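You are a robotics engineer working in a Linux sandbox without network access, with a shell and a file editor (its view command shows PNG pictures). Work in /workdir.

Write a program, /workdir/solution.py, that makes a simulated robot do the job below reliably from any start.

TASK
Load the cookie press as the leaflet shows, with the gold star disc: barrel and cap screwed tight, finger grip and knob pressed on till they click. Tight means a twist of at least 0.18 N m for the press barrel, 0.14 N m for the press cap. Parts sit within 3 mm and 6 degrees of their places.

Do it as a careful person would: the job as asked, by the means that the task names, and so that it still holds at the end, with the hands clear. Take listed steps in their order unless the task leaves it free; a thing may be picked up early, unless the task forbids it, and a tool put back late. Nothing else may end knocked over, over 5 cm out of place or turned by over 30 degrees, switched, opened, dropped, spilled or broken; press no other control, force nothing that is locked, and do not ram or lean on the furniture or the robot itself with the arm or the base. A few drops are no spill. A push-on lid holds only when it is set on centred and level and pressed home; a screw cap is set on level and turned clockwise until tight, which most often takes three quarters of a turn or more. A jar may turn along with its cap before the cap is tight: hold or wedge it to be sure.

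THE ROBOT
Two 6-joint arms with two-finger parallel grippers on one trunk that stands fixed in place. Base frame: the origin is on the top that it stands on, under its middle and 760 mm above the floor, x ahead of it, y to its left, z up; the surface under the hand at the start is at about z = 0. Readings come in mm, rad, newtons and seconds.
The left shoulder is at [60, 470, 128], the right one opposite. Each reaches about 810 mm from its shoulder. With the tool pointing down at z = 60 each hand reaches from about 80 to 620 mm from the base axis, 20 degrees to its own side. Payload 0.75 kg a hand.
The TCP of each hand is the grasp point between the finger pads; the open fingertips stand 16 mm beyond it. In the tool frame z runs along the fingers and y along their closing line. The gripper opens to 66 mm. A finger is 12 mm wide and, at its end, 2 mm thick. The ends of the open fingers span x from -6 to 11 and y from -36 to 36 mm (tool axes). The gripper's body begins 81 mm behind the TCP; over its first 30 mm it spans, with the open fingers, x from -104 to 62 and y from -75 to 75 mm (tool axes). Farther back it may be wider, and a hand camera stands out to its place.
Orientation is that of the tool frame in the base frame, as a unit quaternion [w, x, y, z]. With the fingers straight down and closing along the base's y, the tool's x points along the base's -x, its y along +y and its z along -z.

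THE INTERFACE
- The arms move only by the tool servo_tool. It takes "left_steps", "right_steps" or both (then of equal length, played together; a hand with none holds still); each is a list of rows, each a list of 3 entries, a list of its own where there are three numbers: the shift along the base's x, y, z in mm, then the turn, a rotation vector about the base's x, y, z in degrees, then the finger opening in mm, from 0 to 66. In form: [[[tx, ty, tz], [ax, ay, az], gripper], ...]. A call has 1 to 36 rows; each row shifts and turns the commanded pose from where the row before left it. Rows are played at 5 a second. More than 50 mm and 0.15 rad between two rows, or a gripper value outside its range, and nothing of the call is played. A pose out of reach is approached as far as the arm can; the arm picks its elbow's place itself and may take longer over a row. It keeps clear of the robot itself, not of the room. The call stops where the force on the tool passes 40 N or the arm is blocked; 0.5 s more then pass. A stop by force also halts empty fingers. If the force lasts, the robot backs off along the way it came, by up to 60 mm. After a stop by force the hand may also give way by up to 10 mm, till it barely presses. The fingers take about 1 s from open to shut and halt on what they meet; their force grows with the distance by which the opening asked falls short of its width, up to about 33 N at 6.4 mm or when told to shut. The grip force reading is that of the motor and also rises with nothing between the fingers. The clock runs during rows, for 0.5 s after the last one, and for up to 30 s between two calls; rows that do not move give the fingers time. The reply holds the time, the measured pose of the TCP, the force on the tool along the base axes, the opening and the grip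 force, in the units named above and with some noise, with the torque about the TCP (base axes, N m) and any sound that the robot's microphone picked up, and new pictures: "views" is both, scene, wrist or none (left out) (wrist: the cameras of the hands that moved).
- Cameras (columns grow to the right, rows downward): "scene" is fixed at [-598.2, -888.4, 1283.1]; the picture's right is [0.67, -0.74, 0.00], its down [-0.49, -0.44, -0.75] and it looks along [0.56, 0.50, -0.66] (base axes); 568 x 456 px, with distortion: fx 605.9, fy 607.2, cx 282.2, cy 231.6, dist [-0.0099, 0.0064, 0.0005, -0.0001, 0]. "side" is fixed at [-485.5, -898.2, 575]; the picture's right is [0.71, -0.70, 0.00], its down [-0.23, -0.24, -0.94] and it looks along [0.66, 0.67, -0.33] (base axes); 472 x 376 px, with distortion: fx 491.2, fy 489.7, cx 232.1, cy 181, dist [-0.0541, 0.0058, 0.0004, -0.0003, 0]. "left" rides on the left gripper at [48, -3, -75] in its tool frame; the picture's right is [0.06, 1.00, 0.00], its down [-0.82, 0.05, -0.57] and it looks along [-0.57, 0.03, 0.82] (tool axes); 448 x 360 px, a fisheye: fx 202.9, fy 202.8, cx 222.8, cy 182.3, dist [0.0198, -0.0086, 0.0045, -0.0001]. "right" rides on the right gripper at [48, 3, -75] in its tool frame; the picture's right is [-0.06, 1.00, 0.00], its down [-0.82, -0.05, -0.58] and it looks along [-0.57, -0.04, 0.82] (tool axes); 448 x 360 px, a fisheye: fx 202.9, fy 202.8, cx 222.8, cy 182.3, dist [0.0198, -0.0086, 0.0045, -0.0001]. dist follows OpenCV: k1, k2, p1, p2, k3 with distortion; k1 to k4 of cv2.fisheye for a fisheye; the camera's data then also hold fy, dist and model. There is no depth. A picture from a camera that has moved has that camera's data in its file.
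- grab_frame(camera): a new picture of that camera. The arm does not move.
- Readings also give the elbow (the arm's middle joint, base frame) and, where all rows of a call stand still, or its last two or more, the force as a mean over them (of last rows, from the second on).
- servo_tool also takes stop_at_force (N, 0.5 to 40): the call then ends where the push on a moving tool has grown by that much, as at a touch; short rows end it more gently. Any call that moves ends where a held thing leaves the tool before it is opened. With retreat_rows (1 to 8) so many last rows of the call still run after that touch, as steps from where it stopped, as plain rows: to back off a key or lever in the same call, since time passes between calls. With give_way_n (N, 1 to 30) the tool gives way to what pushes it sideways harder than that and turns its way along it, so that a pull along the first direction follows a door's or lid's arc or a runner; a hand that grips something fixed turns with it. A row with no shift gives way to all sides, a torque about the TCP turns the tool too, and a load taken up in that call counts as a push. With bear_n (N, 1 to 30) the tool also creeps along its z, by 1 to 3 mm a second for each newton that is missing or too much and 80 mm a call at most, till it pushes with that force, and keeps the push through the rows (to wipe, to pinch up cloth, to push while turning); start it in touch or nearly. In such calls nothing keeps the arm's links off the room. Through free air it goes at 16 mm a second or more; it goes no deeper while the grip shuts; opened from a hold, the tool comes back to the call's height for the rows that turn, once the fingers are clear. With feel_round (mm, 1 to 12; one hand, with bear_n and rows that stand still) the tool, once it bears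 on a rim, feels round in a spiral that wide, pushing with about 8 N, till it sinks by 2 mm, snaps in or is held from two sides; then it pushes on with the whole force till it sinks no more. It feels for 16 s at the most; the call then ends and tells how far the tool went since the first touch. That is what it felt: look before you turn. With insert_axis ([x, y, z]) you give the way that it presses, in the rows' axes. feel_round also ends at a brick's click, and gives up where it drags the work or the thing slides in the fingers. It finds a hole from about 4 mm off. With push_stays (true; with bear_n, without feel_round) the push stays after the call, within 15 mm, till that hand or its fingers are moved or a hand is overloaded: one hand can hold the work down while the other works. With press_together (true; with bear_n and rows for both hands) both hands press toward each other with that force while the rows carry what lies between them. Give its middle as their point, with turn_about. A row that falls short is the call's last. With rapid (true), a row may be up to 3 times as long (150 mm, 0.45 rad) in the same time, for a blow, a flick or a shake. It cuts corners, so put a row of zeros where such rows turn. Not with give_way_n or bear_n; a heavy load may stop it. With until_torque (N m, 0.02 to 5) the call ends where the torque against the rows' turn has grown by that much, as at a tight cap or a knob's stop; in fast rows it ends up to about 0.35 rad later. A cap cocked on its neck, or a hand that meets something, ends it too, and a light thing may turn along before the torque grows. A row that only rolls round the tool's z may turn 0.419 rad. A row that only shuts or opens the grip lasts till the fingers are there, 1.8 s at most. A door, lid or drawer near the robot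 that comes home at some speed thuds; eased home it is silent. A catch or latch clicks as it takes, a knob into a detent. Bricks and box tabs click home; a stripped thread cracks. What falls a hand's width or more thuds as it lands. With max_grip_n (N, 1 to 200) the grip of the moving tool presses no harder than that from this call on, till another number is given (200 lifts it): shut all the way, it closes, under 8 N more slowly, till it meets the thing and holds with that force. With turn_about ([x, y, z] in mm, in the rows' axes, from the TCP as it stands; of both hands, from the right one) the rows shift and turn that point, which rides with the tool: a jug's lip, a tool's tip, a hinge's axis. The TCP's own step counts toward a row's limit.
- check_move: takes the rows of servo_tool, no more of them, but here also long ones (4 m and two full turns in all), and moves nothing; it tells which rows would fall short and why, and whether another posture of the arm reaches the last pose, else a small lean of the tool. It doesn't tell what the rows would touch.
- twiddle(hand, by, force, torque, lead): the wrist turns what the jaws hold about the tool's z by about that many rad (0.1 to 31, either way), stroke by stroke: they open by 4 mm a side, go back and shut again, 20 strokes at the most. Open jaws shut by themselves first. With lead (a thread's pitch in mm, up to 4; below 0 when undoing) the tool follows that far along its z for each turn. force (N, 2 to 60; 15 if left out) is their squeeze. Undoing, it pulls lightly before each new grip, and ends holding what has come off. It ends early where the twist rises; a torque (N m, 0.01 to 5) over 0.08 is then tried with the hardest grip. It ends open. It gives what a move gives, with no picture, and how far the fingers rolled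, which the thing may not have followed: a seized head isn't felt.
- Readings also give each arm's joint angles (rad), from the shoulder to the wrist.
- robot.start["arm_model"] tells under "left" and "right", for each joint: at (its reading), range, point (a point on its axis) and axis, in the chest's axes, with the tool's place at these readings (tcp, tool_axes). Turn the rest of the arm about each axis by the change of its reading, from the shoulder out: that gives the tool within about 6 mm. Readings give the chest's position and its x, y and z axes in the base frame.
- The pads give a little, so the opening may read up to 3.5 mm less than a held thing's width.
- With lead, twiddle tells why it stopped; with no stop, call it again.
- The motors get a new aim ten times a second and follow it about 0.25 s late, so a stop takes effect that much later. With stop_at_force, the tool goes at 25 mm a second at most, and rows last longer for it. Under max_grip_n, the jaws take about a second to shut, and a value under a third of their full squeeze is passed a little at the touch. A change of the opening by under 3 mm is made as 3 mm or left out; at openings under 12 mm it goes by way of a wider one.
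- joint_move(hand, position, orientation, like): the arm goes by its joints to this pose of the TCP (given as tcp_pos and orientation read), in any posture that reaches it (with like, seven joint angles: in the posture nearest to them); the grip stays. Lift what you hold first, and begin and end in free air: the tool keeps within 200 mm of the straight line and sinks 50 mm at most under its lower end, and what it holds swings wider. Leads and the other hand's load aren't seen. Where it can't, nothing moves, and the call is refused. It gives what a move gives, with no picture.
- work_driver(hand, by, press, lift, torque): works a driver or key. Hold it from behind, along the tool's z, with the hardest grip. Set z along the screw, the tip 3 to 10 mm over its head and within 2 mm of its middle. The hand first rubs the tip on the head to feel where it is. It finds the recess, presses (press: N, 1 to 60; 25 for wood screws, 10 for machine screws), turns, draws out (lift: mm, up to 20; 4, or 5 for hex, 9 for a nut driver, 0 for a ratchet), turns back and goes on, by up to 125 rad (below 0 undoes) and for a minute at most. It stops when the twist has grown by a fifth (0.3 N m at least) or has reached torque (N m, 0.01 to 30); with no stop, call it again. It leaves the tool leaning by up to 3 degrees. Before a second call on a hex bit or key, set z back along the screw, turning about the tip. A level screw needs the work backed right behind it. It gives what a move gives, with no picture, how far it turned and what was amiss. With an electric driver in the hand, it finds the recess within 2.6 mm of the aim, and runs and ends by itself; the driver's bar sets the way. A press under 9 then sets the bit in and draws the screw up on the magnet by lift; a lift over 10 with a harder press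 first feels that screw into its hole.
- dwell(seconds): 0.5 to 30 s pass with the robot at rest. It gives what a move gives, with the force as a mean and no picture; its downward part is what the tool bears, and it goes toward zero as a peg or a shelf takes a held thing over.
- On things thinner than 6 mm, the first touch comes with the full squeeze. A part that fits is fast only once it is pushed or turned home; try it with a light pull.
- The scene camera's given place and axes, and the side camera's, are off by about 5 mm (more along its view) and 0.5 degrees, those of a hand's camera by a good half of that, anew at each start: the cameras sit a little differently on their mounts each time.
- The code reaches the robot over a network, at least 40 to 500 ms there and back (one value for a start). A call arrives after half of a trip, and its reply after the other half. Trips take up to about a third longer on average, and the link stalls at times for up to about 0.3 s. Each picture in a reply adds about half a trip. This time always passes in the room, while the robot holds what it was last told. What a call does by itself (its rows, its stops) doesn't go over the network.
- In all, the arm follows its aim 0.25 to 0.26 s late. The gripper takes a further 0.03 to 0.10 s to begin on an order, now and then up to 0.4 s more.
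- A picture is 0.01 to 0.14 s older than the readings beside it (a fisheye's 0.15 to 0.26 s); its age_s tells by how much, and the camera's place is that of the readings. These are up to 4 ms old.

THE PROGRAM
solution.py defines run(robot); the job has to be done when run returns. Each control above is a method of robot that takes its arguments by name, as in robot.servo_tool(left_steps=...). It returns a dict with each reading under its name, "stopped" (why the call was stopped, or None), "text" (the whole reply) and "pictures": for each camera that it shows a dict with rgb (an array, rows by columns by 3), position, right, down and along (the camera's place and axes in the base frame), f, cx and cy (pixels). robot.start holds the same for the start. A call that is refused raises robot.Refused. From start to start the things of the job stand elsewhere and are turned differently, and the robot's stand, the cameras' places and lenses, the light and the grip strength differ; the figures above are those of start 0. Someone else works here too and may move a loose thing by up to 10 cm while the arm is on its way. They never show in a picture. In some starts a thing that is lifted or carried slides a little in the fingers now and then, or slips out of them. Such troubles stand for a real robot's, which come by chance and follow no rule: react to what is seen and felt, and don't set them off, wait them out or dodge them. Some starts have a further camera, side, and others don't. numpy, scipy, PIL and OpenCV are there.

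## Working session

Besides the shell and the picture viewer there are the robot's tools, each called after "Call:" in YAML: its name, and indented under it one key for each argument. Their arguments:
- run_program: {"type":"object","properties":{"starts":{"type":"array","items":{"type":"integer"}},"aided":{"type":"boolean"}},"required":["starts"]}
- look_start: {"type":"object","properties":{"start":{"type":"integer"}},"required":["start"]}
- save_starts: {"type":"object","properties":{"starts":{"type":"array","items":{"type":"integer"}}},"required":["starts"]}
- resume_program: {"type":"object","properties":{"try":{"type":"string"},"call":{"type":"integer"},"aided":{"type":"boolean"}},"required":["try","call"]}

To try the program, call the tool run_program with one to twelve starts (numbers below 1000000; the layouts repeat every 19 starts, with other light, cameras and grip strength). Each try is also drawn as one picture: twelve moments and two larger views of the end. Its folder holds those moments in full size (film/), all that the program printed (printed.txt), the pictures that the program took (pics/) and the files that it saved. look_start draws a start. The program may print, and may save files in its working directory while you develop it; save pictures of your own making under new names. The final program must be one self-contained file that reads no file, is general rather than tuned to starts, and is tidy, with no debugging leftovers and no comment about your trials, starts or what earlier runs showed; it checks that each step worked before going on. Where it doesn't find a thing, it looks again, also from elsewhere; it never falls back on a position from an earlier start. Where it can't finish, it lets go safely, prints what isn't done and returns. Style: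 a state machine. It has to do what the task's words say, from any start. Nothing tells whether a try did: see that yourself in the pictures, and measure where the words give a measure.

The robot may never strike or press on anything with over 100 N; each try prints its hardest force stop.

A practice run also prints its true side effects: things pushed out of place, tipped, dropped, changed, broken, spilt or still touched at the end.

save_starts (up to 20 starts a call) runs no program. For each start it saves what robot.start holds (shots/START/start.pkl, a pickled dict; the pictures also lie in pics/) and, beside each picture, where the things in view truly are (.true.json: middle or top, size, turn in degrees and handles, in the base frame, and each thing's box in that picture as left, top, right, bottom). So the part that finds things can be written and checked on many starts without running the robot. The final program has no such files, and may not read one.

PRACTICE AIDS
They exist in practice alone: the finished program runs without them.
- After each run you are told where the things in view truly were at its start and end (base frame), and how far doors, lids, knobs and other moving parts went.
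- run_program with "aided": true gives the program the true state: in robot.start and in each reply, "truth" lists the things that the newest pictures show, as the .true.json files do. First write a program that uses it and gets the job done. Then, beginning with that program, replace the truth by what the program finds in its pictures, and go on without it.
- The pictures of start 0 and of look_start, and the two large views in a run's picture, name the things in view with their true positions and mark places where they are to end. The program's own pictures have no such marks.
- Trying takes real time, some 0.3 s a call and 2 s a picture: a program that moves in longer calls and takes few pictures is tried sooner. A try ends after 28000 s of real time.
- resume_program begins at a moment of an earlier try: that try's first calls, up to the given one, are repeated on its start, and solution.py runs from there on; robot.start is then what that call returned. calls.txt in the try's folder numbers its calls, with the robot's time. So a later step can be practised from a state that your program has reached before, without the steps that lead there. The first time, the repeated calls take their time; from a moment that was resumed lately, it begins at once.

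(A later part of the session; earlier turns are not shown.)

```bash
cd /workdir; cat src/h_job.py
```

```text
# ---------------------------------------------------------------- the job

class Job:
    """The state machine: each state's method does its work and returns the next state."""
    PATIENCE = 8                                     # setbacks in one step before the job is given up
    FIRST_VIEWS = [(210, 130, 320), (230, 60, 280), (180, 200, 320), (270, 130, 280)]
    # Hands' places over the board: along it to the left, across it toward the robot, height, and turn in degrees.
    VIEWS = {"left": [(60, 10, 300, 0), (-30, 0, 235, 0), (130, 0, 240, 0), (20, 30, 260, -30), (100, -30, 260, 20),
                      (-60, 20, 210, -20), (170, 20, 260, -20), (60, 10, 240, 0)],
             "right": [(-250, 0, 230, 60), (-200, 0, 230, 0), (-220, 30, 260, 30)]}
    RIGHT_REST = pose([270, -400, 240], tool_axes(0))

    def __init__(self, robot):
        self.link, belief = Link(robot), Belief()
        self.left, self.right = self.link.arms = [Arm(self.link, side, belief) for side in ("left", "right")]
        self.world = World(self.link.arms, belief)
        self.planner = Planner(self.world)
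        self.steps = leaflet(self.world)
        self.arm, self.grasp = self.left, None
        self.setbacks, self.bracing, self.fastened = 0, False, False

    @property
    def step(self):
        return self.steps[0]

    def run(self, state=State.BEGIN):
        while state is not State.END:
            try:
                state = getattr(self, state.name.lower())()
            except (Trouble, np.linalg.LinAlgError) as trouble:
                print(f"Setback: {trouble}.")
                self.setbacks += 1
                state = State.RECOVER if self.setbacks < self.PATIENCE + 4 else State.END
        for step in self.steps:
            print(f"Not done: the {step.part.name} isn't fitted.")

    # -- states

    def begin(self):
        """Bring the hands out of each other's way and find the board."""
        left = self.left
        self.rise(left, 370)
        self.right.glide(self.RIGHT_REST)
        left.glide(pose([200, 250, 370], tool_axes(0)))
        for place in self.FIRST_VIEWS:
            left.glide(pose(place, tool_axes(0)))
            anchor(self.world, left.picture())
            if left.anchored:
                return State.SURVEY
        raise Trouble("the board isn't in sight")

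    def survey(self):
        """Look the board over until all that is needed has been found, and confirmed from another place."""
        needed = [self.world.foot] + [step.part for step in self.steps]
        missing, pictures = needed, []
        for picture in chain(self.views(self.left), self.views(self.right)):
            pictures = pictures[-3:] + [picture]
            if len(pictures) >= 3:
                missing = [part for part in take_stock(self.world, pictures) if part in needed]
            if not missing:
                break
        if missing:
            raise Trouble(f"the {missing[0].name} isn't in sight")
        if not self.right.anchored and not any(self.views(self.right)):
            raise Trouble("the right hand doesn't find the board")
        self.park(self.right)
        return State.PLAN

    def plan(self):
        """Choose how to take the next part: to fit it or, where it lies badly, to stand it elsewhere first."""
        if not self.steps or self.setbacks >= self.PATIENCE:
            return State.FINISH
        step, planner = self.step, self.planner
        on_press = step.part in self.world.press
        if on_press and step.ending is State.DROP:
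            return State.CHECK
        grasp = cheapest(planner.fitting_grasps(self.left, step))
        bother = grasp.cost + (40 if self.setbacks == self.PATIENCE // 2 else -4 * self.setbacks)
        if bother > 22 and not on_press:
            self.setbacks += 1
            self.park(self.left)
            grasp = cheapest([grasp._replace(cost=bother - 15), *planner.fetching_grasps(step)])
        if grasp.cost == np.inf:
            raise Trouble(f"the {step.part.name} is out of reach")
        self.arm, self.grasp = grasp.arm, grasp
        return State.PICK

    def pick(self):
        arm, grasp, part = self.arm, self.grasp, self.step.part

        def over(height):
            return pinching(part.at(grasp.hold.height) + UP * height, grasp.picking)

        top = part.top - part.at(grasp.hold.height)[2]
        self.travel(arm, over(top + self.planner.HOVER))
        part.root.loosen(spread(3))
        self.expect([part])
        arm.glide(over(top + 13), 80)
        self.expect([part])
        self.sink(over, PINCH, 0.0, 7.0)
        self.look(arm)
        self.take(grasp.hold)
        self.look(arm)
        if self.has_passed(self.step.gates[0]):
            self.grasp = grasp._replace(fitting=grasp.picking)
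            return State.FIT
        arm.glide(shifted(arm.pose, UP * 30), 80)
        self.watch_load()
        return State.STAND if grasp.fitting is None else State.CARRY

    def stand(self):
        """Stand the held part on the board."""
        arm, grasp, part = self.arm, self.grasp, self.step.part

        def over(height):
            upright = pose(axes=grasp.standing) @ part.relative
            axes = righting(upright) @ grasp.standing if tilt(upright) < 25 * DEG else grasp.standing
            return pose(grasp.spot + UP * height - underside(part.shape, pose(axes=axes) @ part.relative), axes)

        self.travel(arm, over(30))
        self.sink(over, part.relative[:3, 3], 8, 7.0, 3.0)
        self.sink(over, part.relative[:3, 3], -6, 1.5, 3.0)
        arm.grip(66)
        arm.held = None
        part.put(pose(grasp.spot, righting(part.pose) @ part.pose[:3, :3]), spread(4, 0.1, 0.05, 5))
        return State.RECOVER

    def carry(self):
        """Lift the part clear of the others and bring it over the press."""
        first = self.step.gates[0]
        self.rise(self.arm, self.through(first, first.lead + 30)[2, 3])
        self.watch_load()
        if self.held_height() > self.step.hold.height + 12:
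            raise Trouble(f"the {self.step.part.name} slid in the fingers")
        self.travel(self.arm, self.through(first, first.lead + 30))
        self.world.foot.loosen(spread(2))
        self.expect(self.world.press)
        return State.FIT

    def fit(self):
        if self.step.part is self.world.knob:
            self.brace()
        for gate in self.step.gates:
            if not self.has_passed(gate):
                self.thread(gate)
        return self.step.ending

    def drop(self):
        self.let_go()
        self.fastened = self.step.ending is State.DROP
        return State.CHECK

    def screw(self):
        arm, gate = self.arm, self.step.gates[-1]
        self.sink(lambda height: self.through(gate, height), self.lead_point(gate), -20, 1.5)
        self.look(arm)
        for stroke in range(6):
            if stroke or tilt(arm.pose) < np.pi - 4 * DEG:
                self.take_again()
            self.fastened = self.turn_stroke()
            self.ease_off()
            if self.fastened:
                self.let_go()
                return State.CHECK
        raise Trouble(f"the {self.step.part.name} doesn't come tight")

    def press(self):
        """Push harder and harder until the part clicks. A bracing hand pulls up as hard."""
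        arm, gate, rod_pinch = self.arm, self.step.gates[-1], self.planner.ROD_PINCH
        point = self.lead_point(gate)
        self.sink(lambda height: self.through(gate, height), point, -14, 1.5)
        pushing, pulling, force = arm.pose, self.right.pose, 5
        while force < 32 and "snap" not in self.link.heard and arm.miss(pushing, point)[2] < 11:
            force += 3
            if self.bracing:
                self.right.lean_on([pulling] * 2, rod_pinch, -force)
            arm.lean_on([pushing] * 2, point, force)
        if self.bracing:
            for share in (0.5, 0):
                arm.lean_on([pushing] * 2, point, force * share)
                self.right.lean_on([pulling] * 2, rod_pinch, -force * share)
            self.free_rod()
            arm.glide(self.through(gate, self.step.seat - gate.height + 1), 40)
        else:
            self.ease_off()
        self.fastened = "snap" in self.link.heard
        self.let_go()
        return State.CHECK

    def check(self):
        """Make sure from close by that the part is in its place."""
        step, arm, part = self.step, self.left, self.step.part
        self.travel(arm, pinching(np.r_[part.place[:2], self.world.press_top + 25], self.grasp.fitting))
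        self.world.foot.loosen(spread(2))
        if not any(self.look(arm).get(part, 0) >= World.AGREED for _ in range(2)):
            part.lose()
            raise Trouble(f"the {part.name} isn't on the {step.onto.name}")
        if not self.fastened:
            raise Trouble(f"the {part.name} isn't fast")
        if part.relative[2, 3] - step.seat > (5 if step.ending is State.DROP else 3) or tilt(part.relative) > 6 * DEG:
            raise Trouble(f"the {part.name} isn't home")
        if step.ending is State.SCREW:
            self.seat(step.seat, spread(0.15, 0.2, 0.1))
        self.steps.pop(0)
        self.setbacks, self.fastened, self.link.heard = 0, False, ""
        return State.PLAN

    def recover(self):
        """Get the hands free and clear, so that the job can go on from a fresh look."""
        arm, part = self.arm, self.arm.held
        if self.bracing:
            self.free_rod()
        if part is not None:
            arm.grip(0)
            if self.has_passed(self.step.gates[-1]) or (arm.width < 3 and self.is_over_press()):
                return State.DROP
            if arm.width >= 3:
                self.watch_load()
                below = self.world.press_top if self.is_over_press() else BOARD_TOP
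                self.rise(arm, arm.pose[2, 3] + below + 30 - underside(part.shape, part.pose)[2])
                return State.STAND
            arm.held = None
            part.lose()
        arm.grip(66)
        self.rise(arm, max(200, arm.pose[2, 3] + 20))
        if arm is self.right:
            self.park(arm)
            self.arm = self.left
        if self.setbacks >= self.PATIENCE or not self.steps:
            return State.FINISH
        return State.SURVEY if self.left.anchored else State.BEGIN

    def finish(self):
        if self.left.anchored:
            self.park(self.left)
        return State.END

    # -- looking

    def look(self, arm):
        return self.world.absorb(arm.picture())

    def expect(self, parts):
        """Look, and make sure that these parts, which belong together, are still where they were seen."""
        agreement = self.look(self.arm)
        if max(agreement.get(part, 0) for part in parts) < World.AGREED:
            raise Trouble(f"the {parts[0].name} isn't where it was")

    def watch_load(self):
        """Make sure that the part is still in the fingers, and see how it sits there."""
        arm = self.arm
        if arm.width < 3:
            raise Trouble(f"the {arm.held.name} fell out of the fingers")
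        arm.held.loosen(spread(0.15, 0.3, 0.25))
        self.look(arm)

    def views(self, arm):
        """Look at the board from one place after another, and hand out the pictures."""
        for view in self.VIEWS[arm.side]:
            goal = self.over_board(*view)
            for _ in range(4):
                angles = arm.posture(goal)
                if angles is None or self.planner.room(arm, angles) > 30:
                    break
                goal = shifted(goal, UP * 20)
            if angles is None:
                continue
            self.travel(arm, goal)
            picture = arm.picture()
            if arm.anchored:
                self.world.absorb(picture)
            else:
                anchor(self.world, picture)
            if arm.anchored:
                yield picture
        self.park(arm)

    # -- moving

    def over_board(self, along, across, height, yaw):
        return self.world.board.pose @ pose([along, across, height], tool_axes((yaw - 90) * DEG))

    def park(self, arm):
        self.travel(arm, self.RIGHT_REST if arm is self.right else self.over_board(150, 10, 300, -20))

    def travel(self, arm, goal):
        for angles in self.planner.route(arm, goal, np.inf if arm.held is None else 70):
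            if abs(difference(arm.true_chain(angles)[0], arm.pose) / np.repeat([6, 0.05], 3)).max() > 1:
                arm.swing(angles)
                if arm.held is not None:
                    self.watch_load()

    @staticmethod
    def rise(arm, level, speed=150):
        """Lift a hand straight up to a level, or as far toward it as it reaches."""
        for height in np.arange(level - arm.pose[2, 3], 5, -10):
            if arm.posture(shifted(arm.pose, UP * height)) is not None:
                arm.glide(shifted(arm.pose, UP * height), speed)
                return

    def sink(self, over, point, end, stride, wander=1.0):
        """Feel the way down the line over(height), keeping to it. Returns whether something is in the way."""
        arm, level, stalled = self.arm, 3.0, 0.0
        for _ in range(150):
            miss = arm.miss(over(0), point)
            height = -miss[2]
            if height < end + 0.6:
                return False
            step = min(stride, height - end) * (1.0 if np.hypot(*miss[:2]) < wander else 0.2)
            arm.creep(over(height - step), point)
            sunk = height + arm.miss(over(0), point)[2]
            stalled = max(0.0, stalled + step - 2 * sunk)
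            if arm.push > level + 3 or stalled > 12:
                return True
            if sunk > 0.7 * step:
                level = max(level, (level + arm.push) / 2)
                arm.weigh()
        return True

    # -- taking and letting go

    def take(self, hold):
        arm, part = self.arm, self.step.part
        arm.grip(0, self.step.squeeze)
        if abs(arm.width - hold.width) > 4:
            raise Trouble(f"the fingers missed the {part.name}")
        relative = inverse(arm.pose) @ part.pose
        relative[1, 3] -= apply(relative, UP * hold.height)[1]
        part.put(arm.pose @ relative, spread(0.5, 0.2, 0.5, 3), arm)
        arm.held = part

    def seat(self, height, sigma):
        """Take it that the part sits at this height on the axis of what it goes onto."""
        part, onto = self.step.part, self.step.onto
        axes = turn(UP * heading((inverse(onto.pose) @ part.pose)[:3, 0]))
        part.put(onto.pose @ pose(UP * height, axes), sigma, onto)

    def release(self, opening):
        step = self.step
        left_to_go = apply(inverse(step.onto.pose), step.part.place)[2] - step.seat
        self.arm.grip(opening)
        self.arm.held = None
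        self.seat(step.seat + np.clip(left_to_go, 0, 0 if step.ending is State.DROP else 9), spread(0.8, 2.5, 1.5, 3))

    def let_go(self):
        arm, hold = self.arm, self.step.hold
        self.release(min(66, hold.width + 25))
        self.rise(arm, self.world.press_top + 37, 60)
        arm.grip(66)

    def ease_off(self):
        """Stop pressing and lift a hair, so that the fingers drag nothing along when they open."""
        arm, goal = self.arm, shifted(self.arm.pose, UP * 2.5)
        arm.lean_on([arm.pose] * 2, PINCH, 1)
        for _ in range(6):
            if arm.miss(goal, PINCH)[2] > 1:
                arm.creep(shifted(arm.pose, UP * 1.5), PINCH)
        arm.weigh()

    # -- fitting

    def held_height(self):
        return apply(inverse(self.step.part.relative), PINCH)[2]

    def lead_point(self, gate):
        return apply(self.step.part.relative, UP * gate.lead)

    def height_over(self, gate):
        return self.step.part.at(gate.lead)[2] - gate.thing.at(gate.height)[2]

    def is_over_press(self):
        return np.linalg.norm((self.step.part.place - self.world.foot.place)[:2]) < 8

    def has_passed(self, gate):
        return self.is_over_press() and self.height_over(gate) < -1.5

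    def through(self, gate, above):
        """The tool's pose that has the held part upright and so high over the gate."""
        axes = righting(pose(axes=self.grasp.fitting) @ self.step.part.relative) @ self.grasp.fitting
        return pinching(gate.thing.at(gate.height) + UP * above, axes, self.lead_point(gate))

    def thread(self, gate):
        """Lower the held part through a gate; where it lands on the rim, lift it and aim a little aside."""
        arm = self.arm

        def over(height):
            return shifted(self.through(gate, height), aside)

        for attempt in range(12):
            spiral = np.sqrt(attempt) * turn(UP * 2.4 * attempt)[0]
            aside = turn(UP * heading(arm.pose[:3, 0])) @ (spiral * [0.55, 0.3, 0])    # the camera errs most in depth
            if self.height_over(gate) > 22:
                arm.glide(over(16), 60)
            self.watch_load()
            point = self.lead_point(gate)
            end = -gate.depth if gate.depth < np.inf else 2.2 - ((FINGERTIP - point) @ over(0)[2, :3]).min()
            self.sink(over, point, max(end, 0.0) + 4, 3.0, 1.5)
            self.look(arm)
            point = self.lead_point(gate)
            if not self.sink(over, point, max(end, -4.0), 1.3, 0.6):
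                self.sink(over, point, end, 4.0, 1.5)
                return
            arm.glide(over(max(end, 0.0) + 12), 40)
            self.world.foot.loosen(spread(1.5))
            arm.held.loosen(spread(0, lean=1))
        raise Trouble(f"the {arm.held.name} doesn't go onto the {gate.thing.name}")

    def turn_stroke(self):
        """Turn the held part clockwise as far as the wrist goes. Returns whether it came tight.

        The foot stands loose, so the hand presses it on the board, the harder the more it has to twist.
        """
        arm, start, needed = self.arm, self.arm.pose, self.step.torque
        point = apply(arm.held.relative, UP * self.held_height())
        centre, turned, force, felt = apply(start, point), 0.0, 10.0, [0.0] * 8
        tight = False
        while arm.angles[5] > -2.6 and not tight:
            rows = int(np.clip((arm.angles[5] + 2.7) / 0.12, 1, 5 if force == 10 else 1))
            angles = turned + 0.12 * np.arange(1, rows + 1)
            level = shifted(start, UP * (apply(arm.pose, point) - centre)[2])
            arm.lean_on([turned_about(centre, -UP * angle) @ level for angle in angles], point, force)
            turned, felt = angles[-1], felt[1:] + [arm.twist]
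            tight = sorted(felt)[-2] > needed + 0.13 or (min(felt) > needed and np.mean(felt) > needed + 0.07)
            if max(felt[-2:]) < 0.13:
                force = 10.0
            elif not 26 < arm.push < 34:
                force = min(force + np.clip((27 - arm.push) / 2, -2, 4), 30)
        return tight

    def take_again(self):
        """Open the fingers, wind the wrist back round the part and take hold again, straight from above."""
        step, arm, part = self.step, self.arm, self.step.part
        self.release(66)
        self.world.foot.loosen(spread(2))
        self.look(arm)
        place, yaw = part.at(step.hold.height), heading(-arm.pose[:3, 0])
        arm.glide(pinching(place, tool_axes(yaw)), 60)
        turns = [tool_axes(yaw + angle) for angle in np.linspace(0, 2.7 - arm.angles[5], 45)[1:]]
        path = [arm.angles]
        for axes in turns:
            path.append(arm.reach(pinching(place, axes), path[-1]))
        arm.follow(path[1:])
        self.look(arm)
        place = part.at(step.firm_hold.height)
        self.sink(lambda height: pinching(place + UP * height, turns[-1]), PINCH, 0.0, 7.0, 2.0)
        arm.creep(pinching(place, turns[-1]), PINCH)
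        self.take(step.firm_hold)

    def brace(self):
        """Hold the rod with the other hand, so that the push on the knob doesn't crush the dough."""
        left, right, planner, plunger = self.left, self.right, self.planner, self.world.plunger
        pressing = left.reach(self.through(self.step.gates[0], -12), left.angles)
        axes = planner.bracing_axes(right, left.spheres(pressing, left.width))

        def before(distance):
            back = -unit(axes[:, 2] * [1, 1, 0]) * distance
            return pinching(plunger.at(planner.ROD_HOLD.height) + back, axes, planner.ROD_PINCH)

        right.grip(40)
        self.bracing = True
        self.travel(right, before(80))
        for distance in (30, 0):
            self.look(right)
            right.glide(before(distance), 60)
        self.look(right)
        for _ in range(3):
            right.creep(before(0), planner.ROD_PINCH)
        right.grip(0, 200)
        if abs(right.width - planner.ROD_HOLD.width) > 4:
            raise Trouble("the right hand missed the rod")
        plunger.put(plunger.pose, spread(1, 1, 0.5), right)
        right.glide(shifted(right.pose, UP * 6), 30)
        self.look(left)

    def free_rod(self):
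        right, world = self.right, self.world
        right.grip(40)
        world.plunger.put(world.barrel.pose @ pose(UP * DOUGH.height), spread(0.8, 1, 1), world.barrel)
        if np.linalg.norm(right.pose[:2, 3] - world.plunger.place[:2]) < 60:
            right.glide(shifted(right.pose, -unit(right.pose[:3, 2] * [1, 1, 0]) * 80), 80)
        self.bracing = False
        self.park(right)
        right.grip(66)


def run(robot):
    Job(robot).run()
```

```bash
cd /workdir/dev; ls; cat hook.py e11.py e12.py; cat sub.py
```

```text
base0.py
bias.py
bundle.py
cases.pkl
crop.py
dbg.sh
e1.py
e10.py
e11.py
e12.py
e2.py
e3.py
e4.py
e5.py
e6.py
e7.py
e8.py
e9.py
first.pkl
first.py
hook.py
kin.py
lay.pkl
lib.py
mkcases.py
p1.py
p10.py
p11.py
p2.py
p3.py
p4.py
p5.py
p6.py
p7.py
p8.py
p9.py
pics.py
poses0.pkl
poses1.pkl
raw.py
refilter.py
refind.py
replay.py
screws.py
sim.py
slides.py
slips.py
src_v1
sub.py
t1.py
t10.py
t11.py
t12.py
t13.py
t14.py
t15.py
t16.py
t17.py
t18.py
t19.py
t2.py
t20.py
t21.py
t22.py
t23.py
t24.py
t25.py
t26.py
t27.py
t28.py
t29.py
t3.py
t30.py
t31.py
t32.py
t33.py
t34.py
t4.py
t5.py
t6.py
t7.py
t8.py
t9.py
trace.py
vis0.py


# ---- development only
import pickle as _pickle, os as _os, time as _time, traceback as _tb
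np.set_printoptions(suppress=True, linewidth=200, precision=2)
class Logged:
    def __init__(s, robot, first=0):
        s._r = robot; s.start = robot.start; s.Refused = robot.Refused; s.log = [('start', {}, robot.start)]; s.first = first
    def __getattr__(s, name):
        def call(**k):
            r = getattr(s._r, name)(**k); s.log.append((name, k, r))
            for t in r.get('truth', []):
                if t['name'] in NAMES:
                    k = NAMES[t['name']]; o = TRUE.get(k); TRUE[k] = t; th = getattr(JOB.world, k) if JOB else None
                    if o and th and th.carrier is None and np.linalg.norm(np.subtract(o['centre'], t['centre'])) > 12: note(s.n, 'MOVED', k, o['centre'], t['centre'], 'tilt', t['tilt'], 'hand', fmt(JOB.left.pose[:3, 3], 0))
            return r
        return call
    def save(s):
        _pickle.dump(LOOKS, open('looks.pkl', 'wb'))
        _pickle.dump(s.log[:1] + [(n, k, {a: b for a, b in r.items() if a != 'pictures'}) for n, k, r in s.log[1:]], open('log.pkl', 'wb'))
    @property
    def n(s): return len(s.log) - 1 + s.first
class _P(_pickle.Pickler):
    def persistent_id(s, o):
        if isinstance(o, type) and globals().get(o.__name__) is o: return ('g', o.__name__)
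        if isinstance(o, Logged): return ('robot',)
        if isinstance(o, State): return ('state', o.name)
        if isinstance(o, (Lathe, Prism)): return ('g', [k for k, v in globals().items() if v is o][0])
class _U(_pickle.Unpickler):
    def persistent_load(s, p): return s.robot if p[0] == 'robot' else State[p[1]] if p[0] == 'state' else globals()[p[1]]
OUT = None; NOW = ['']
def note(*a): print(*a, file=OUT, flush=True)
NAMES={'baking board':'board','cookie press foot':'foot','star disc':'star','clover disc':'clover','press barrel':'barrel','dough log':'dough','press plunger':'plunger','press cap':'cap','finger grip':'grip','plunger knob':'knob'}
TRUE = {}
def put_truth(w, T, sig=3):
    b=T['board']; B=pose([b['centre'][0],b['centre'][1],0],turn(UP*b['yaw']*DEG)); M=w.board.pose
    if abs(wrapped(difference(M,B)[5]))>2: B=B@pose(axes=turn(UP*np.pi))
    for k,t in T.items():
        if k!='board': th=getattr(w,k); th.put(M@inverse(B)@pose([t['centre'][0],t['centre'][1],th.rest],turn(UP*t['yaw']*DEG)),spread(sig,.1,.05,2*(k=='grip')))
def fmt(v, n=1): return '[' + ' '.join('%.*f' % (n, x) for x in v) + ']'
JOB = None
def _key(t): return [k for k in NAMES.values() if getattr(JOB.world, k) is t][0]
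def _show(t, ag={}):
    s = '%s %s t%.1f a%.2f' % (_key(t), fmt(t.place), tilt(t.pose)/DEG, ag.get(t, -1)); T = TRUE.get(_key(t))
    return s + (' (true %s y%d t%d)' % (fmt(np.r_[T['centre'][:2], T['foot_top_z'][0]], 0), T['yaw'], T['tilt']) if T else '')
def state_note(arm, tag, *a):
    r = JOB.link.reading
    extra = {k: v for k, v in r.items() if not k.startswith(('left', 'right', 'chest', 'stops so')) and k not in ('text', 'time', 'truth', 'pictures', 'stopped')}
    lines = [l for l in r['text'].split('\n') if not l.startswith(('left', 'right', 'chest', 'time', 'stop'))]
    note(JOB.link.robot.n, arm.side[0], tag, *a, 'F', fmt(arm.reading('ft_force')), 'Tz %.2f w %.1f' % (arm.twist, arm.width), r['stopped'] or '', extra or '', lines or '')
def after(cls, name, f):
    old = getattr(cls, name)
    def new(s, *a, **k):
        r = old(s, *a, **k); f(s, r, *a, **k); return r
    setattr(cls, name, new)
def overlay(w,p,s=2):
    arm=p.arm; rgb=(255*(p.rgb[...,::-1]/255.)**.8)
    im=cv2.resize(rgb.astype('u1'),None,fx=s,fy=s,interpolation=cv2.INTER_CUBIC)
    pts=[w.outline(t,p)[:,:3] for t in [w.board]+w.parts if t.known]+[apply(arm.pose,finger_outline(sd,arm.width)[:,:3]) for sd in(-1,1)]
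    for u in p.project(np.vstack(pts)): cv2.circle(im,tuple(np.round(((u+.5)*s-.5)*16).astype(int)),14,(0,255,0),-1,cv2.LINE_AA,4)
    return im
LOOKS = []
def _absorbed(w, ag, picture, *a, **k):
    arm = picture.arm; J = JOB; key = _key
    LOOKS.append(dict(call=J.link.robot.n,side=arm.side,camera=arm.camera,tool=arm.pose,cit=inverse(arm.pose)@arm.camera,width=arm.width,poses={key(t):t.pose for t in [w.board]+w.parts if t.known},
        held=arm.held and key(arm.held),step=key(J.step.part) if J.steps else None,ag={key(t):v for t,v in ag.items() if t not in(1,-1)},true=dict(TRUE),state=NOW[0],
        fresh=[NAMES.get(t['name']) for t in J.link.robot.log[-1][2].get('truth',[])],data=picture.data))
    _os.makedirs('ov', exist_ok=True); cv2.imwrite('ov/%d.jpg' % JOB.link.robot.n, overlay(w, picture))
    things = [JOB.step.part] + ([JOB.step.gates[-1].thing] if JOB.step.part.carrier is not None else []) if JOB.steps else []
    note(JOB.link.robot.n, 'look', *[_show(t, ag) for t in things if t.known], *['LOW %s %.2f' % (_key(t), v) for t, v in ag.items() if v < .35 and t not in (-1, 1)],
         'rel ' + fmt(np.r_[arm.held.relative[:3, 3], arm.held.relative[:2, 2] / DEG]) if arm.held else '')
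def instrument(cls):
    after(World, 'absorb', _absorbed)
    after(Picture, '__init__', lambda s, r, data, arm: s.__dict__.update(rgb=data['rgb'], data=data))
    after(Arm, 'creep', lambda s, r, goal, point: state_note(s, '  creep', 'z %.1f' % apply(s.pose, point)[2], fmt(s.miss(goal, point))))
    after(Arm, 'glide', lambda s, r, goal, *a: state_note(s, '  glide', fmt(s.pose[:3, 3], 0), fmt(s.miss(goal, PINCH)), 'yaw %.0f lean %.0f' % (heading(-goal[:3, 0])/DEG, 180-tilt(goal)/DEG)))
    after(Arm, 'grip', lambda s, r, *a: state_note(s, '  grip', *a, 'force %.1f' % s.reading('gripper_force')))
    after(Arm, 'lean_on', lambda s, r, goals, point, force: state_note(s, '  lean %.0f' % force, 'q6 %.2f z %.1f' % (s.angles[5], apply(s.pose, point)[2]), fmt(s.miss(goals[-1], point)), 'tilt %.1f' % (tilt(inverse(s.pose) @ goals[-1])/DEG)))
    for st in State:
        if hasattr(cls, st.name.lower()):
            def wrap(f, st=st):
                def g(s):
                    n = s.link.robot.n; NOW[0] = '%s %d' % (st.name, n)
                    note('==', st.name, s.step.part.name if s.steps else '', 't %.0f call %d cpu %.0f' % (s.link.reading['time'], n, _time.process_time()))
                    _os.makedirs('ck', exist_ok=True)
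                    with open('ck/%d_%s.pkl' % (n, st.name), 'wb') as o: _P(o).dump((s, st, TRUE))
                    return f(s)
                return g
            setattr(cls, st.name.lower(), wrap(getattr(cls, st.name.lower())))
def print(*a, **k):
    import builtins
    if 'file' not in k and JOB is not None: builtins.print(JOB.link.robot.n, 'SAYS', *a, file=OUT, flush=True); a = (JOB.link.robot.n,) + a
    builtins.print(*a, **k)
def dev_run(cls, robot, resume=None):
    global JOB, OUT
    OUT = open('dbg.txt', 'w')
    if not getattr(cls, '_inst', 0): instrument(cls); cls._inst = 1
    robot = Logged(robot, int(resume.split('/')[1].split('_')[0]) if resume else 0)
    try:
        if resume:
            u = _U(open('/workdir/runs/%s/ck/%s.pkl' % tuple(resume.split('/')), 'rb')); u.robot = robot
            JOB, state, T = u.load(); TRUE.update(T); JOB.steps = leaflet(JOB.world)[7-len(JOB.steps):]
            JOB.run(state)
        else:
            JOB = cls(robot); JOB.run()
    except Exception:
        note(_tb.format_exc()); print(_tb.format_exc()[-400:])
    finally:
        robot.save()
def run(robot):
    dev_run(Job, robot, RESUME)
def layout_of(start):
    import json, glob
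    T={t['name']:t['centre'] for t in start['truth'] if 'centre' in t}; d=[]
    for s in range(19):
        U={t['name']:t['centre'] for f in glob.glob(f'/workdir/shots/{s}/pics/*.true.json') for t in json.load(open(f))['things'] if 'centre' in t}
        d.append(np.median([np.linalg.norm(np.subtract(T[k],U[k])) for k in T if k in U] or [999]))
    return int(np.argmin(d))
ALL='star barrel dough plunger cap grip knob'.split()
FAULTS={1:{k:(30,0,0) for k in ALL}, 3:dict(star=(0,0,1),plunger=(0,0,0),knob=(0,0,0)), 4:dict(barrel=(10,40,1),knob=(20,70,1)), 5:dict(dough=(10,45,1),plunger=(20,65,1)),
        9:dict(star=(0,0,0),cap=(40,70,1),grip=(60,70,1)), 2:{k:(80,0,0) for k in ALL}}
def run(robot):
    layout=layout_of(robot.start)
    faults=dict(FAULTS.get(layout,{})) if RESUME is None else {}
    print('layout',layout)
    old=Job.carry
    def carry(s):
        f=faults.pop(_key(s.step.part),None)
        if f:
            arm=s.arm; s.rise(arm,arm.pose[2,3]+f[0]+6)
            if f[2]:
                spot=s.planner.free_spots(s.step.part)[0]; place=np.r_[spot[:2],apply(arm.pose,PINCH)[2]]
                lean=np.pi-tilt(arm.pose); lean=lean+f[1]*DEG if lean+f[1]*DEG<75*DEG else lean-f[1]*DEG
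                c=s.planner.best_axes(arm,place,place[2]+30,[tool_axes(y,lean) for y in Planner.YAWS],[s.step.part])
                if c.cost<np.inf:
                    for a in s.planner.route(arm,pinching(place,c.axes),np.inf): arm.swing(a)
            print('INJECT',s.step.part.name,f); arm.grip(66); s.rise(arm,arm.pose[2,3]+60); arm.grip(0); s.watch_load()
        return old(s)
    Job.carry=carry
    dev_run(Job, robot, RESUME)
def sub(f,*pairs):
    f='/workdir/'+f; s=open(f).read()
    for a,b in zip(pairs[::2],pairs[1::2]):
        assert a in s,(f,a); s=s.replace(a,b)
    open(f,'w').write(s)
def between(f,a,b,new):
    f='/workdir/'+f; s=open(f).read(); i=s.index(a); j=s.index(b,i) if b else len(s)
    open(f,'w').write(s[:i]+new+s[j:])
```

```bash
cd /workdir/dev; cat sim.py; cat refind.py; cat dbg.sh; cat lib.py
```

```text
import os,sys,collections,pickle,glob,time
import t32, lib
from lib import *
from t32 import job_of
if not os.path.exists('/workdir/dev/lay.pkl'):
    LAY={}
    for f in sorted(glob.glob('/workdir/runs/019*/log.pkl')+glob.glob('/workdir/runs/021*/log.pkl')):
        s=int(f.split('start')[1].split('/')[0])%19; T=truthof(pickle.load(open(f,'rb')))
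        if len(T)==10: LAY[s]=T
    print('from runs',sorted(LAY))
    for s in range(19):
        if s not in LAY: LAY[s]=t32.truth(s)
    pickle.dump(LAY,open('/workdir/dev/lay.pkl','wb'))
LAY=pickle.load(open('/workdir/dev/lay.pkl','rb')); t32.truth=lambda s: LAY[s]
S=dict(J=None,least=99,travel=False)
def terms(P,arm,angles):
    sp=arm.spheres(angles,arm.width)
    if arm.held is not None: sp=np.vstack([sp, skin(arm.held.shape, arm.true_chain(angles)[0] @ arm.held.relative)])
    per={KEY[p.name]:P.clearance(sp,[q for q in P.world.parts if q is not p]) for p in P.world.known_parts if p is not arm.held}
    k=min(per,key=per.get)
    return '%s %.0f elbow %.0f ground %.0f'%(k,per[k],P.elbow_room(arm,sp),(sp[:,2]-sp[:,3]).min()-BOARD_TOP)
def follow(s,path):
    if S['travel']:
        r=[S['J'].planner.room(s,a) for a in path]; S['least']=min([S['least']]+r)
        if min(r)<8: i=int(np.argmin(r)); OUT.append('{%s %d/%d %s at %s}'%(s.side,i,len(r),terms(S['J'].planner,s,path[i]),fmt(s.true_chain(path[i])[0][:3,3],0)))
    s.angles=path[-1]
Arm.follow=follow; Arm.play=lambda *a,**k:None
def grip(s,o,f=None):
    J=S['J']; s.link.reading[s.side+'_gripper_width']=o or (9 if J.bracing and s is J.right else J.grasp.hold.width)
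Arm.grip=grip
Arm.creep=lambda s,g,p: setattr(s,'angles',s.reach(g,s.angles))
Job.look=lambda s,arm: {p:1 for p in s.world.parts}
def sink(s,over,point,end,*a):
    s.arm.angles=s.arm.reach(over(max(end,-14 if s.step.ending is not State.DROP else -99)),s.arm.angles); return False
Job.sink=sink
_t=Job.travel
def travel(s,*a):
    S['travel']=True
    try: _t(s,*a)
    finally: S['travel']=False
Job.travel=travel
Job.survey=lambda s: State.PLAN
def stroke(s): s.arm.angles=s.arm.angles.copy(); s.arm.angles[5]=R.uniform(-2.6,2.6); return True
Job.turn_stroke=stroke; Job.ease_off=lambda s:None
_p=Job.press
def press(s): s.link.heard='snap'; return _p(s)
Job.press=press
_c=Job.check
def check(s):
    s.seat(s.step.seat,spread(0)); n=s.step.part.name[:4]; r=_c(s); OUT.append('%s:%.0f/r%.0f'%(n,s.grasp.cost,S['least'])); S['least']=99; return r
Job.check=check
_pl=Job.plan
def plan(s):
    if s.steps and s.step.part is S.get('victim'):
        p=S.pop('victim'); p=s.world.foot if R.random()<float(os.environ.get('FOOT',.15)) else p
        for _ in range(200):
            a=R.uniform(0,6.3); P=shifted(p.pose,R.uniform(60,100)*np.array([np.cos(a),np.sin(a),0]))@pose(axes=turn(UP*R.uniform(-.5,.5)))
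            loc=apply(inverse(s.world.board.pose),P[:3,3])[:2]
            if s.planner.clearance(skin(p.shape,P),[p]+(s.world.press if p is s.world.foot else []))>8 and (abs(loc)<BOARD_HALF-20).all():
                if p.shape is DISC: P[2,3]=12
                p.put(P,spread(0)); OUT.append('MOVE %s %s'%(p.name,fmt(P[:2,3],0))); break
    return _pl(s)
Job.plan=plan
_s=Job.stand
def stand(s): OUT.append('STAND-'+s.arm.side); return _s(s)
Job.stand=stand
lib.print=lambda *a,**k: OUT.append('<'+' '.join(a)+'>')
import builtins,traceback
_ti=Trouble.__init__
def ti(s,*a): _ti(s,*a); OUT.append("@"+">".join(f.name for f in traceback.extract_stack()[2:-1]))
Trouble.__init__=ti
_f=Planner.fetching_grasps
def fg(P,step):
    g=list(_f(P,step)); OUT.append('fetch? '+' '.join('%s %.0f'%(a.side,cheapest(x for x in g if x.arm is a).cost) for a in P.world.arms)); return g
Planner.fetching_grasps=fg
_r=Planner.route
def route(P,arm,goal,l):
    try: return _r(P,arm,goal,l)
    except Trouble:
        if os.environ.get('WHY'):
            St=P.stops(arm,goal); builtins.print(len(St),'yaw %.0f lean %.0f'%(heading(-goal[:3,0])/DEG,180-tilt(goal)/DEG))
            for s in St[:2]: builtins.print('  ',fmt(s.place,0),fmt(s.angles,2),'room %.1f'%s.room,terms(P,arm,s.angles))
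            for s in St[2:]: builtins.print('    ',fmt(s.place,0),'%.0f'%s.room,'from start %.0f to goal %.0f'%(P.hazard(arm,St[0],s),P.hazard(arm,s,St[1]))) if s.place[1]<St[1].place[1]+90 else None
            for l in (.1,.2,.3,.4,.5): a=St[1].angles-[0,l,0,0,0,0]; builtins.print(l,fmt(arm.true_chain(a)[0][:3,3],0),terms(P,arm,a))
            sys.exit()
        raise
Planner.route=route
for seed in range(*map(int,sys.argv[1:4])):
    R=np.random.default_rng(seed); J,T=job_of(seed%19); S['J']=J; OUT=[]; t0=time.time()
    if len(T)<10: continue
    for a in J.link.arms: a.anchored=True
    S['victim']=J.steps[R.integers(7)].part if seed>=19 else None
    J.run(State.PLAN)
    builtins.print(seed,'%.0fs'%(time.time()-t0),*[o for i,o in enumerate(OUT) if o not in OUT[:i] and 'Not done' not in o],'LEFT %d'%len(J.steps) if J.steps else '',flush=True)
from lib import *
import time,os
C=pickle.load(open('/workdir/dev/cases.pkl','rb'))
sel=os.environ.get('K')
for i,c in list(enumerate(C))[int(sys.argv[1])::int(sys.argv[2])]:
    k=c['k']
    if sel and k not in sel: continue
    T=c['true'][k]; b=c['true']['board']; w=world_of(dict(poses=c['poses'])); part=getattr(w,k)
    B=pose([b['centre'][0],b['centre'][1],0],turn(UP*b['yaw']*DEG)); M=w.board.pose
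    if abs(wrapped(difference(M,B)[5]))>2: B=B@pose(axes=turn(UP*np.pi))
    tc=apply(M@inverse(B),T['centre']); part.base=None; part.lost_at=tc; out=[]
    for Ls in [c['far'][:3]]+([c['close']+c['far'][:3]] if c['close'] else []):
        pics=[pic_of(L) for L in Ls]; t0=time.time(); offers=sorted(Search(w,pics).offers(part),key=lambda o:-o.score)
        def right(o): return np.linalg.norm((apply(o.where,UP*part.shape.height/2)-tc)[:2])<10 and abs(tilt(o.where)/DEG-T['tilt'])<15
        def show(o): return 'none' if o is None else '%.2f(s%.2f t%d d%d)'%(o.score,w.support(part,o.where,pics),tilt(o.where)/DEG+.5,np.linalg.norm((apply(o.where,UP*part.shape.height/2)-tc)[:2]))
        g=next((o for o in offers if right(o)),None); bad=next((o for o in offers if not right(o)),None)
        out.append(('   ' if offers and right(offers[0]) else 'XX ')+show(g)+' vs '+show(bad))
    print(i,c['run'][9:],k,'t%d'%T['tilt'],' | '.join(out),'%.0fs'%(time.time()-t0),flush=True)
#!/bin/bash
# dbg.sh run from to [all]
awk -v a=$2 -v b=$3 '{n=$1+0; if ($1=="==") n=$(NF-2)+0; if (n>0) m=n} m>=a && m<=b' /workdir/runs/$1*/dbg.txt | (if [ -z "$4" ]; then grep -v creep; else cat; fi) | sed 's/  */ /g; s/\.0 / /g; s/ a-1.00//; s/ l / /' | cut -c1-200
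import glob, pickle, sys
sys.path.insert(0, '/workdir')
exec(''.join(open(f).read() for f in sorted(glob.glob('/workdir/src/*.py'))))
np.set_printoptions(suppress=True, linewidth=220, precision=2)
def getlog(run): return pickle.load(open(f'/workdir/runs/{run}/log.pkl', 'rb'))
class Stub:
    def __init__(s, start): s.start = start
def plot(panels, out, w=1600, h=170):
    ims=[]
    for ys in panels:
        im=np.full((h,w,3),255,'u1'); lo=min(np.min(y) for y in ys); hi=max(np.max(y) for y in ys)+1e-9
        for y,c in zip(ys,[(200,0,0),(0,0,220),(0,150,0),(0,0,0)]):
            P=np.c_[np.linspace(50,w-5,len(y)),h-6-(np.array(y)-lo)/(hi-lo)*(h-12)].astype('i4'); cv2.polylines(im,[P],False,c,1,cv2.LINE_AA)
            for p in P: cv2.circle(im,tuple(p),2,c,-1)
        cv2.putText(im,'%.3g'%hi,(0,12),0,.45,(0,0,0)); cv2.putText(im,'%.3g'%lo,(0,h-4),0,.45,(0,0,0)); im[-1]=128; ims.append(im)
    cv2.imwrite(out,np.vstack(ims))
NAMES={'baking board':'board','cookie press foot':'foot','star disc':'star','clover disc':'clover','press barrel':'barrel','dough log':'dough','press plunger':'plunger','press cap':'cap','finger grip':'grip','plunger knob':'knob'}
def truthof(log):
    T={}
    for n,k,r in log:
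        for t in r.get('truth',[]):
            if t['name'] in NAMES: T.setdefault(NAMES[t['name']],t)
    return T
def setup(log):
    link=Link(Stub(log[0][2])); b=Belief(); link.arms=[Arm(link,s,b) for s in('left','right')]; return link,World(link,b)
def pictures(log,link):
    for n,k,r in log[1:]:
        if 'left_tcp_pos' in r:
            link.reading=r
            for a in link.arms: a.update()
        if n=='grab_frame':
            d=r['pictures'][k['camera']]; p=Picture(d); p.rgb=d['rgb']; yield p,link.arms[k['camera']=='right']
def overlay(w,p,arm,s=2):
    p.mask_fingers(arm.camera_in_tool,arm.width); rgb=(255*(p.rgb[...,::-1]/255.)**.8); rgb[~p.clear]=rgb[~p.clear]*.7+[60,0,0]
    im=cv2.resize(rgb.astype('u1'),None,fx=s,fy=s,interpolation=cv2.INTER_CUBIC); C=inverse(arm.camera)
    pts=[w.outline(t,p,arm)[:,:3] for t in [w.board]+w.parts if t.known]+[apply(arm.pose,finger_outline(sd,arm.width)[:,:3]) for sd in(-1,1)]
    for u in p.project(apply(C,np.vstack(pts))): cv2.circle(im,tuple(np.round(((u+.5)*s-.5)*16).astype(int)),12,(0,255,0),-1,cv2.LINE_AA,4)
    return im
from mont import mont
def put_truth(w,T,sig=3):
    b=T['board']; B=pose([b['centre'][0],b['centre'][1],0],turn(UP*b['yaw']*DEG)); M=w.board.pose
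    if abs(wrapped(difference(M,B)[5]))>2: B=B@pose(axes=turn(UP*np.pi))
    for k,t in T.items():
        if k!='board': th=getattr(w,k); th.put(M@inverse(B)@pose([t['centre'][0],t['centre'][1],th.rest],turn(UP*t['yaw']*DEG)),spread(sig,.1,.05,2*(k=='grip')))
def joint_log(log, side='left'):
    link,w=setup(log); a=link.arms[side=='right']; cmd=a.chain(a.angles)[0]; aim=a.angles.copy(); out=[]
    for i,(n,k,r) in enumerate(log):
        if n!='servo_tool': continue
        link.reading=r; a.update()
        if side+'_steps' not in k: continue
        for sh,tu,g in k[side+'_steps']:
            cmd=pose(cmd[:3,3]+sh,turn(np.array(tu)*DEG)@cmd[:3,:3]); aim=a.solve(cmd,aim,a.chain)
        J=a.jacobian(a.angles); J[:3]/=1000
        tau=J.T@np.r_[r[side+'_ft_force'],r[side+'_wrist_torque']]
        out.append((i,aim.copy(),a.angles.copy(),tau,len(k[side+'_steps'])))
    return out
exec(open('/workdir/dev/hook.py').read())
Dev = Job
def load_ck(run, name):
    u=_U(open(f'/workdir/runs/{run}/ck/{name}.pkl','rb')); u.robot=None; return u.load()
def first_call(run):
    s=open(f'/workdir/runs/{run}/solution.py').read().rsplit('RESUME = ',1)[1].strip()
    return 0 if s=='None' else int(s.split('/')[1].split('_')[0])
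def rgb_of(log,i): return list(log[i][2]['pictures'].values())[0]['rgb']
def looks(pat):
    for f in sorted(glob.glob(f'/workdir/runs/{pat}/looks.pkl')):
        for L in pickle.load(open(f,'rb')): L['run']=f.split('/')[-2]; yield L
SH=dict(foot=FOOT,star=DISC,clover=DISC,barrel=BARREL,dough=DOUGH,plunger=PLUNGER,cap=CAP,grip=GRIP,knob=KNOB)
class FakeArm:
    held=None
    def __init__(s,L): s.camera=L['camera']; s.pose=L['tool']; s.width=L['width']
def pic_of(L):
    p=Picture(L['data'],FakeArm(L)); p.rgb=L['data']['rgb']; return p
def world_of(L,keys=None):
    w=World([],Belief())
    for k,P in L['poses'].items():
        if keys is None or k in keys: getattr(w,k).base=P
    return w
KEY={'foot':'foot','star disc':'star','other disc':'clover','barrel':'barrel','dough':'dough','plunger':'plunger','cap':'cap','finger grip':'grip','knob':'knob'}
```

```bash
cd /workdir; grep -h "SAYS Setback" runs/02[12]*/dbg.txt runs/019*/dbg.txt | sed 's/^[0-9]* //; s/[0-9.]\+/N/g' | sort | uniq -c | sort -rn | head -40; df -h . | tail -1; du -sh runs
```

```text
     27 SAYS Setback: the left hand finds no free wayN
     10 SAYS Setback: the knob isn't where it wasN
      6 SAYS Setback: the left arm stopped in row N (left hand): the held thing left the tool; the commanded pose is now the measured oneN
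      4 SAYS Setback: the star disc fell out of the fingersN
      4 SAYS Setback: the plunger is out of reachN
      4 SAYS Setback: the left arm stopped in row N (left hand): the force on the tool passed its limit at N N (the readings are from after the stop); the commanded pose is now the measured oneN
      3 SAYS Setback: the plunger fell out of the fingersN
      3 SAYS Setback: the dough isn't where it wasN
      3 SAYS Setback: the barrel isn't where it wasN
      3 SAYS Setback: the barrel fell out of the fingersN
      2 SAYS Setback: the plunger slid in the fingersN
      2 SAYS Setback: the knob fell out of the fingersN
      2 SAYS Setback: the dough fell out of the fingersN
      2 SAYS Setback: the cap isn't where it wasN
      1 SAYS Setback: the star disc isn't where it wasN
      1 SAYS Setback: the left arm stopped in row N (left hand): the arm was blocked (hand on something outside); the commanded pose is now the measured oneN
      1 SAYS Setback: the finger grip isn't where it wasN
      1 SAYS Setback: the finger grip fell out of the fingersN
      1 SAYS Setback: the cap fell out of the fingersN
      1 SAYS Setback: the barrel isn't fastN
/dev/vda        252G  6.3G   75G   8% /
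4.7G	runs
```

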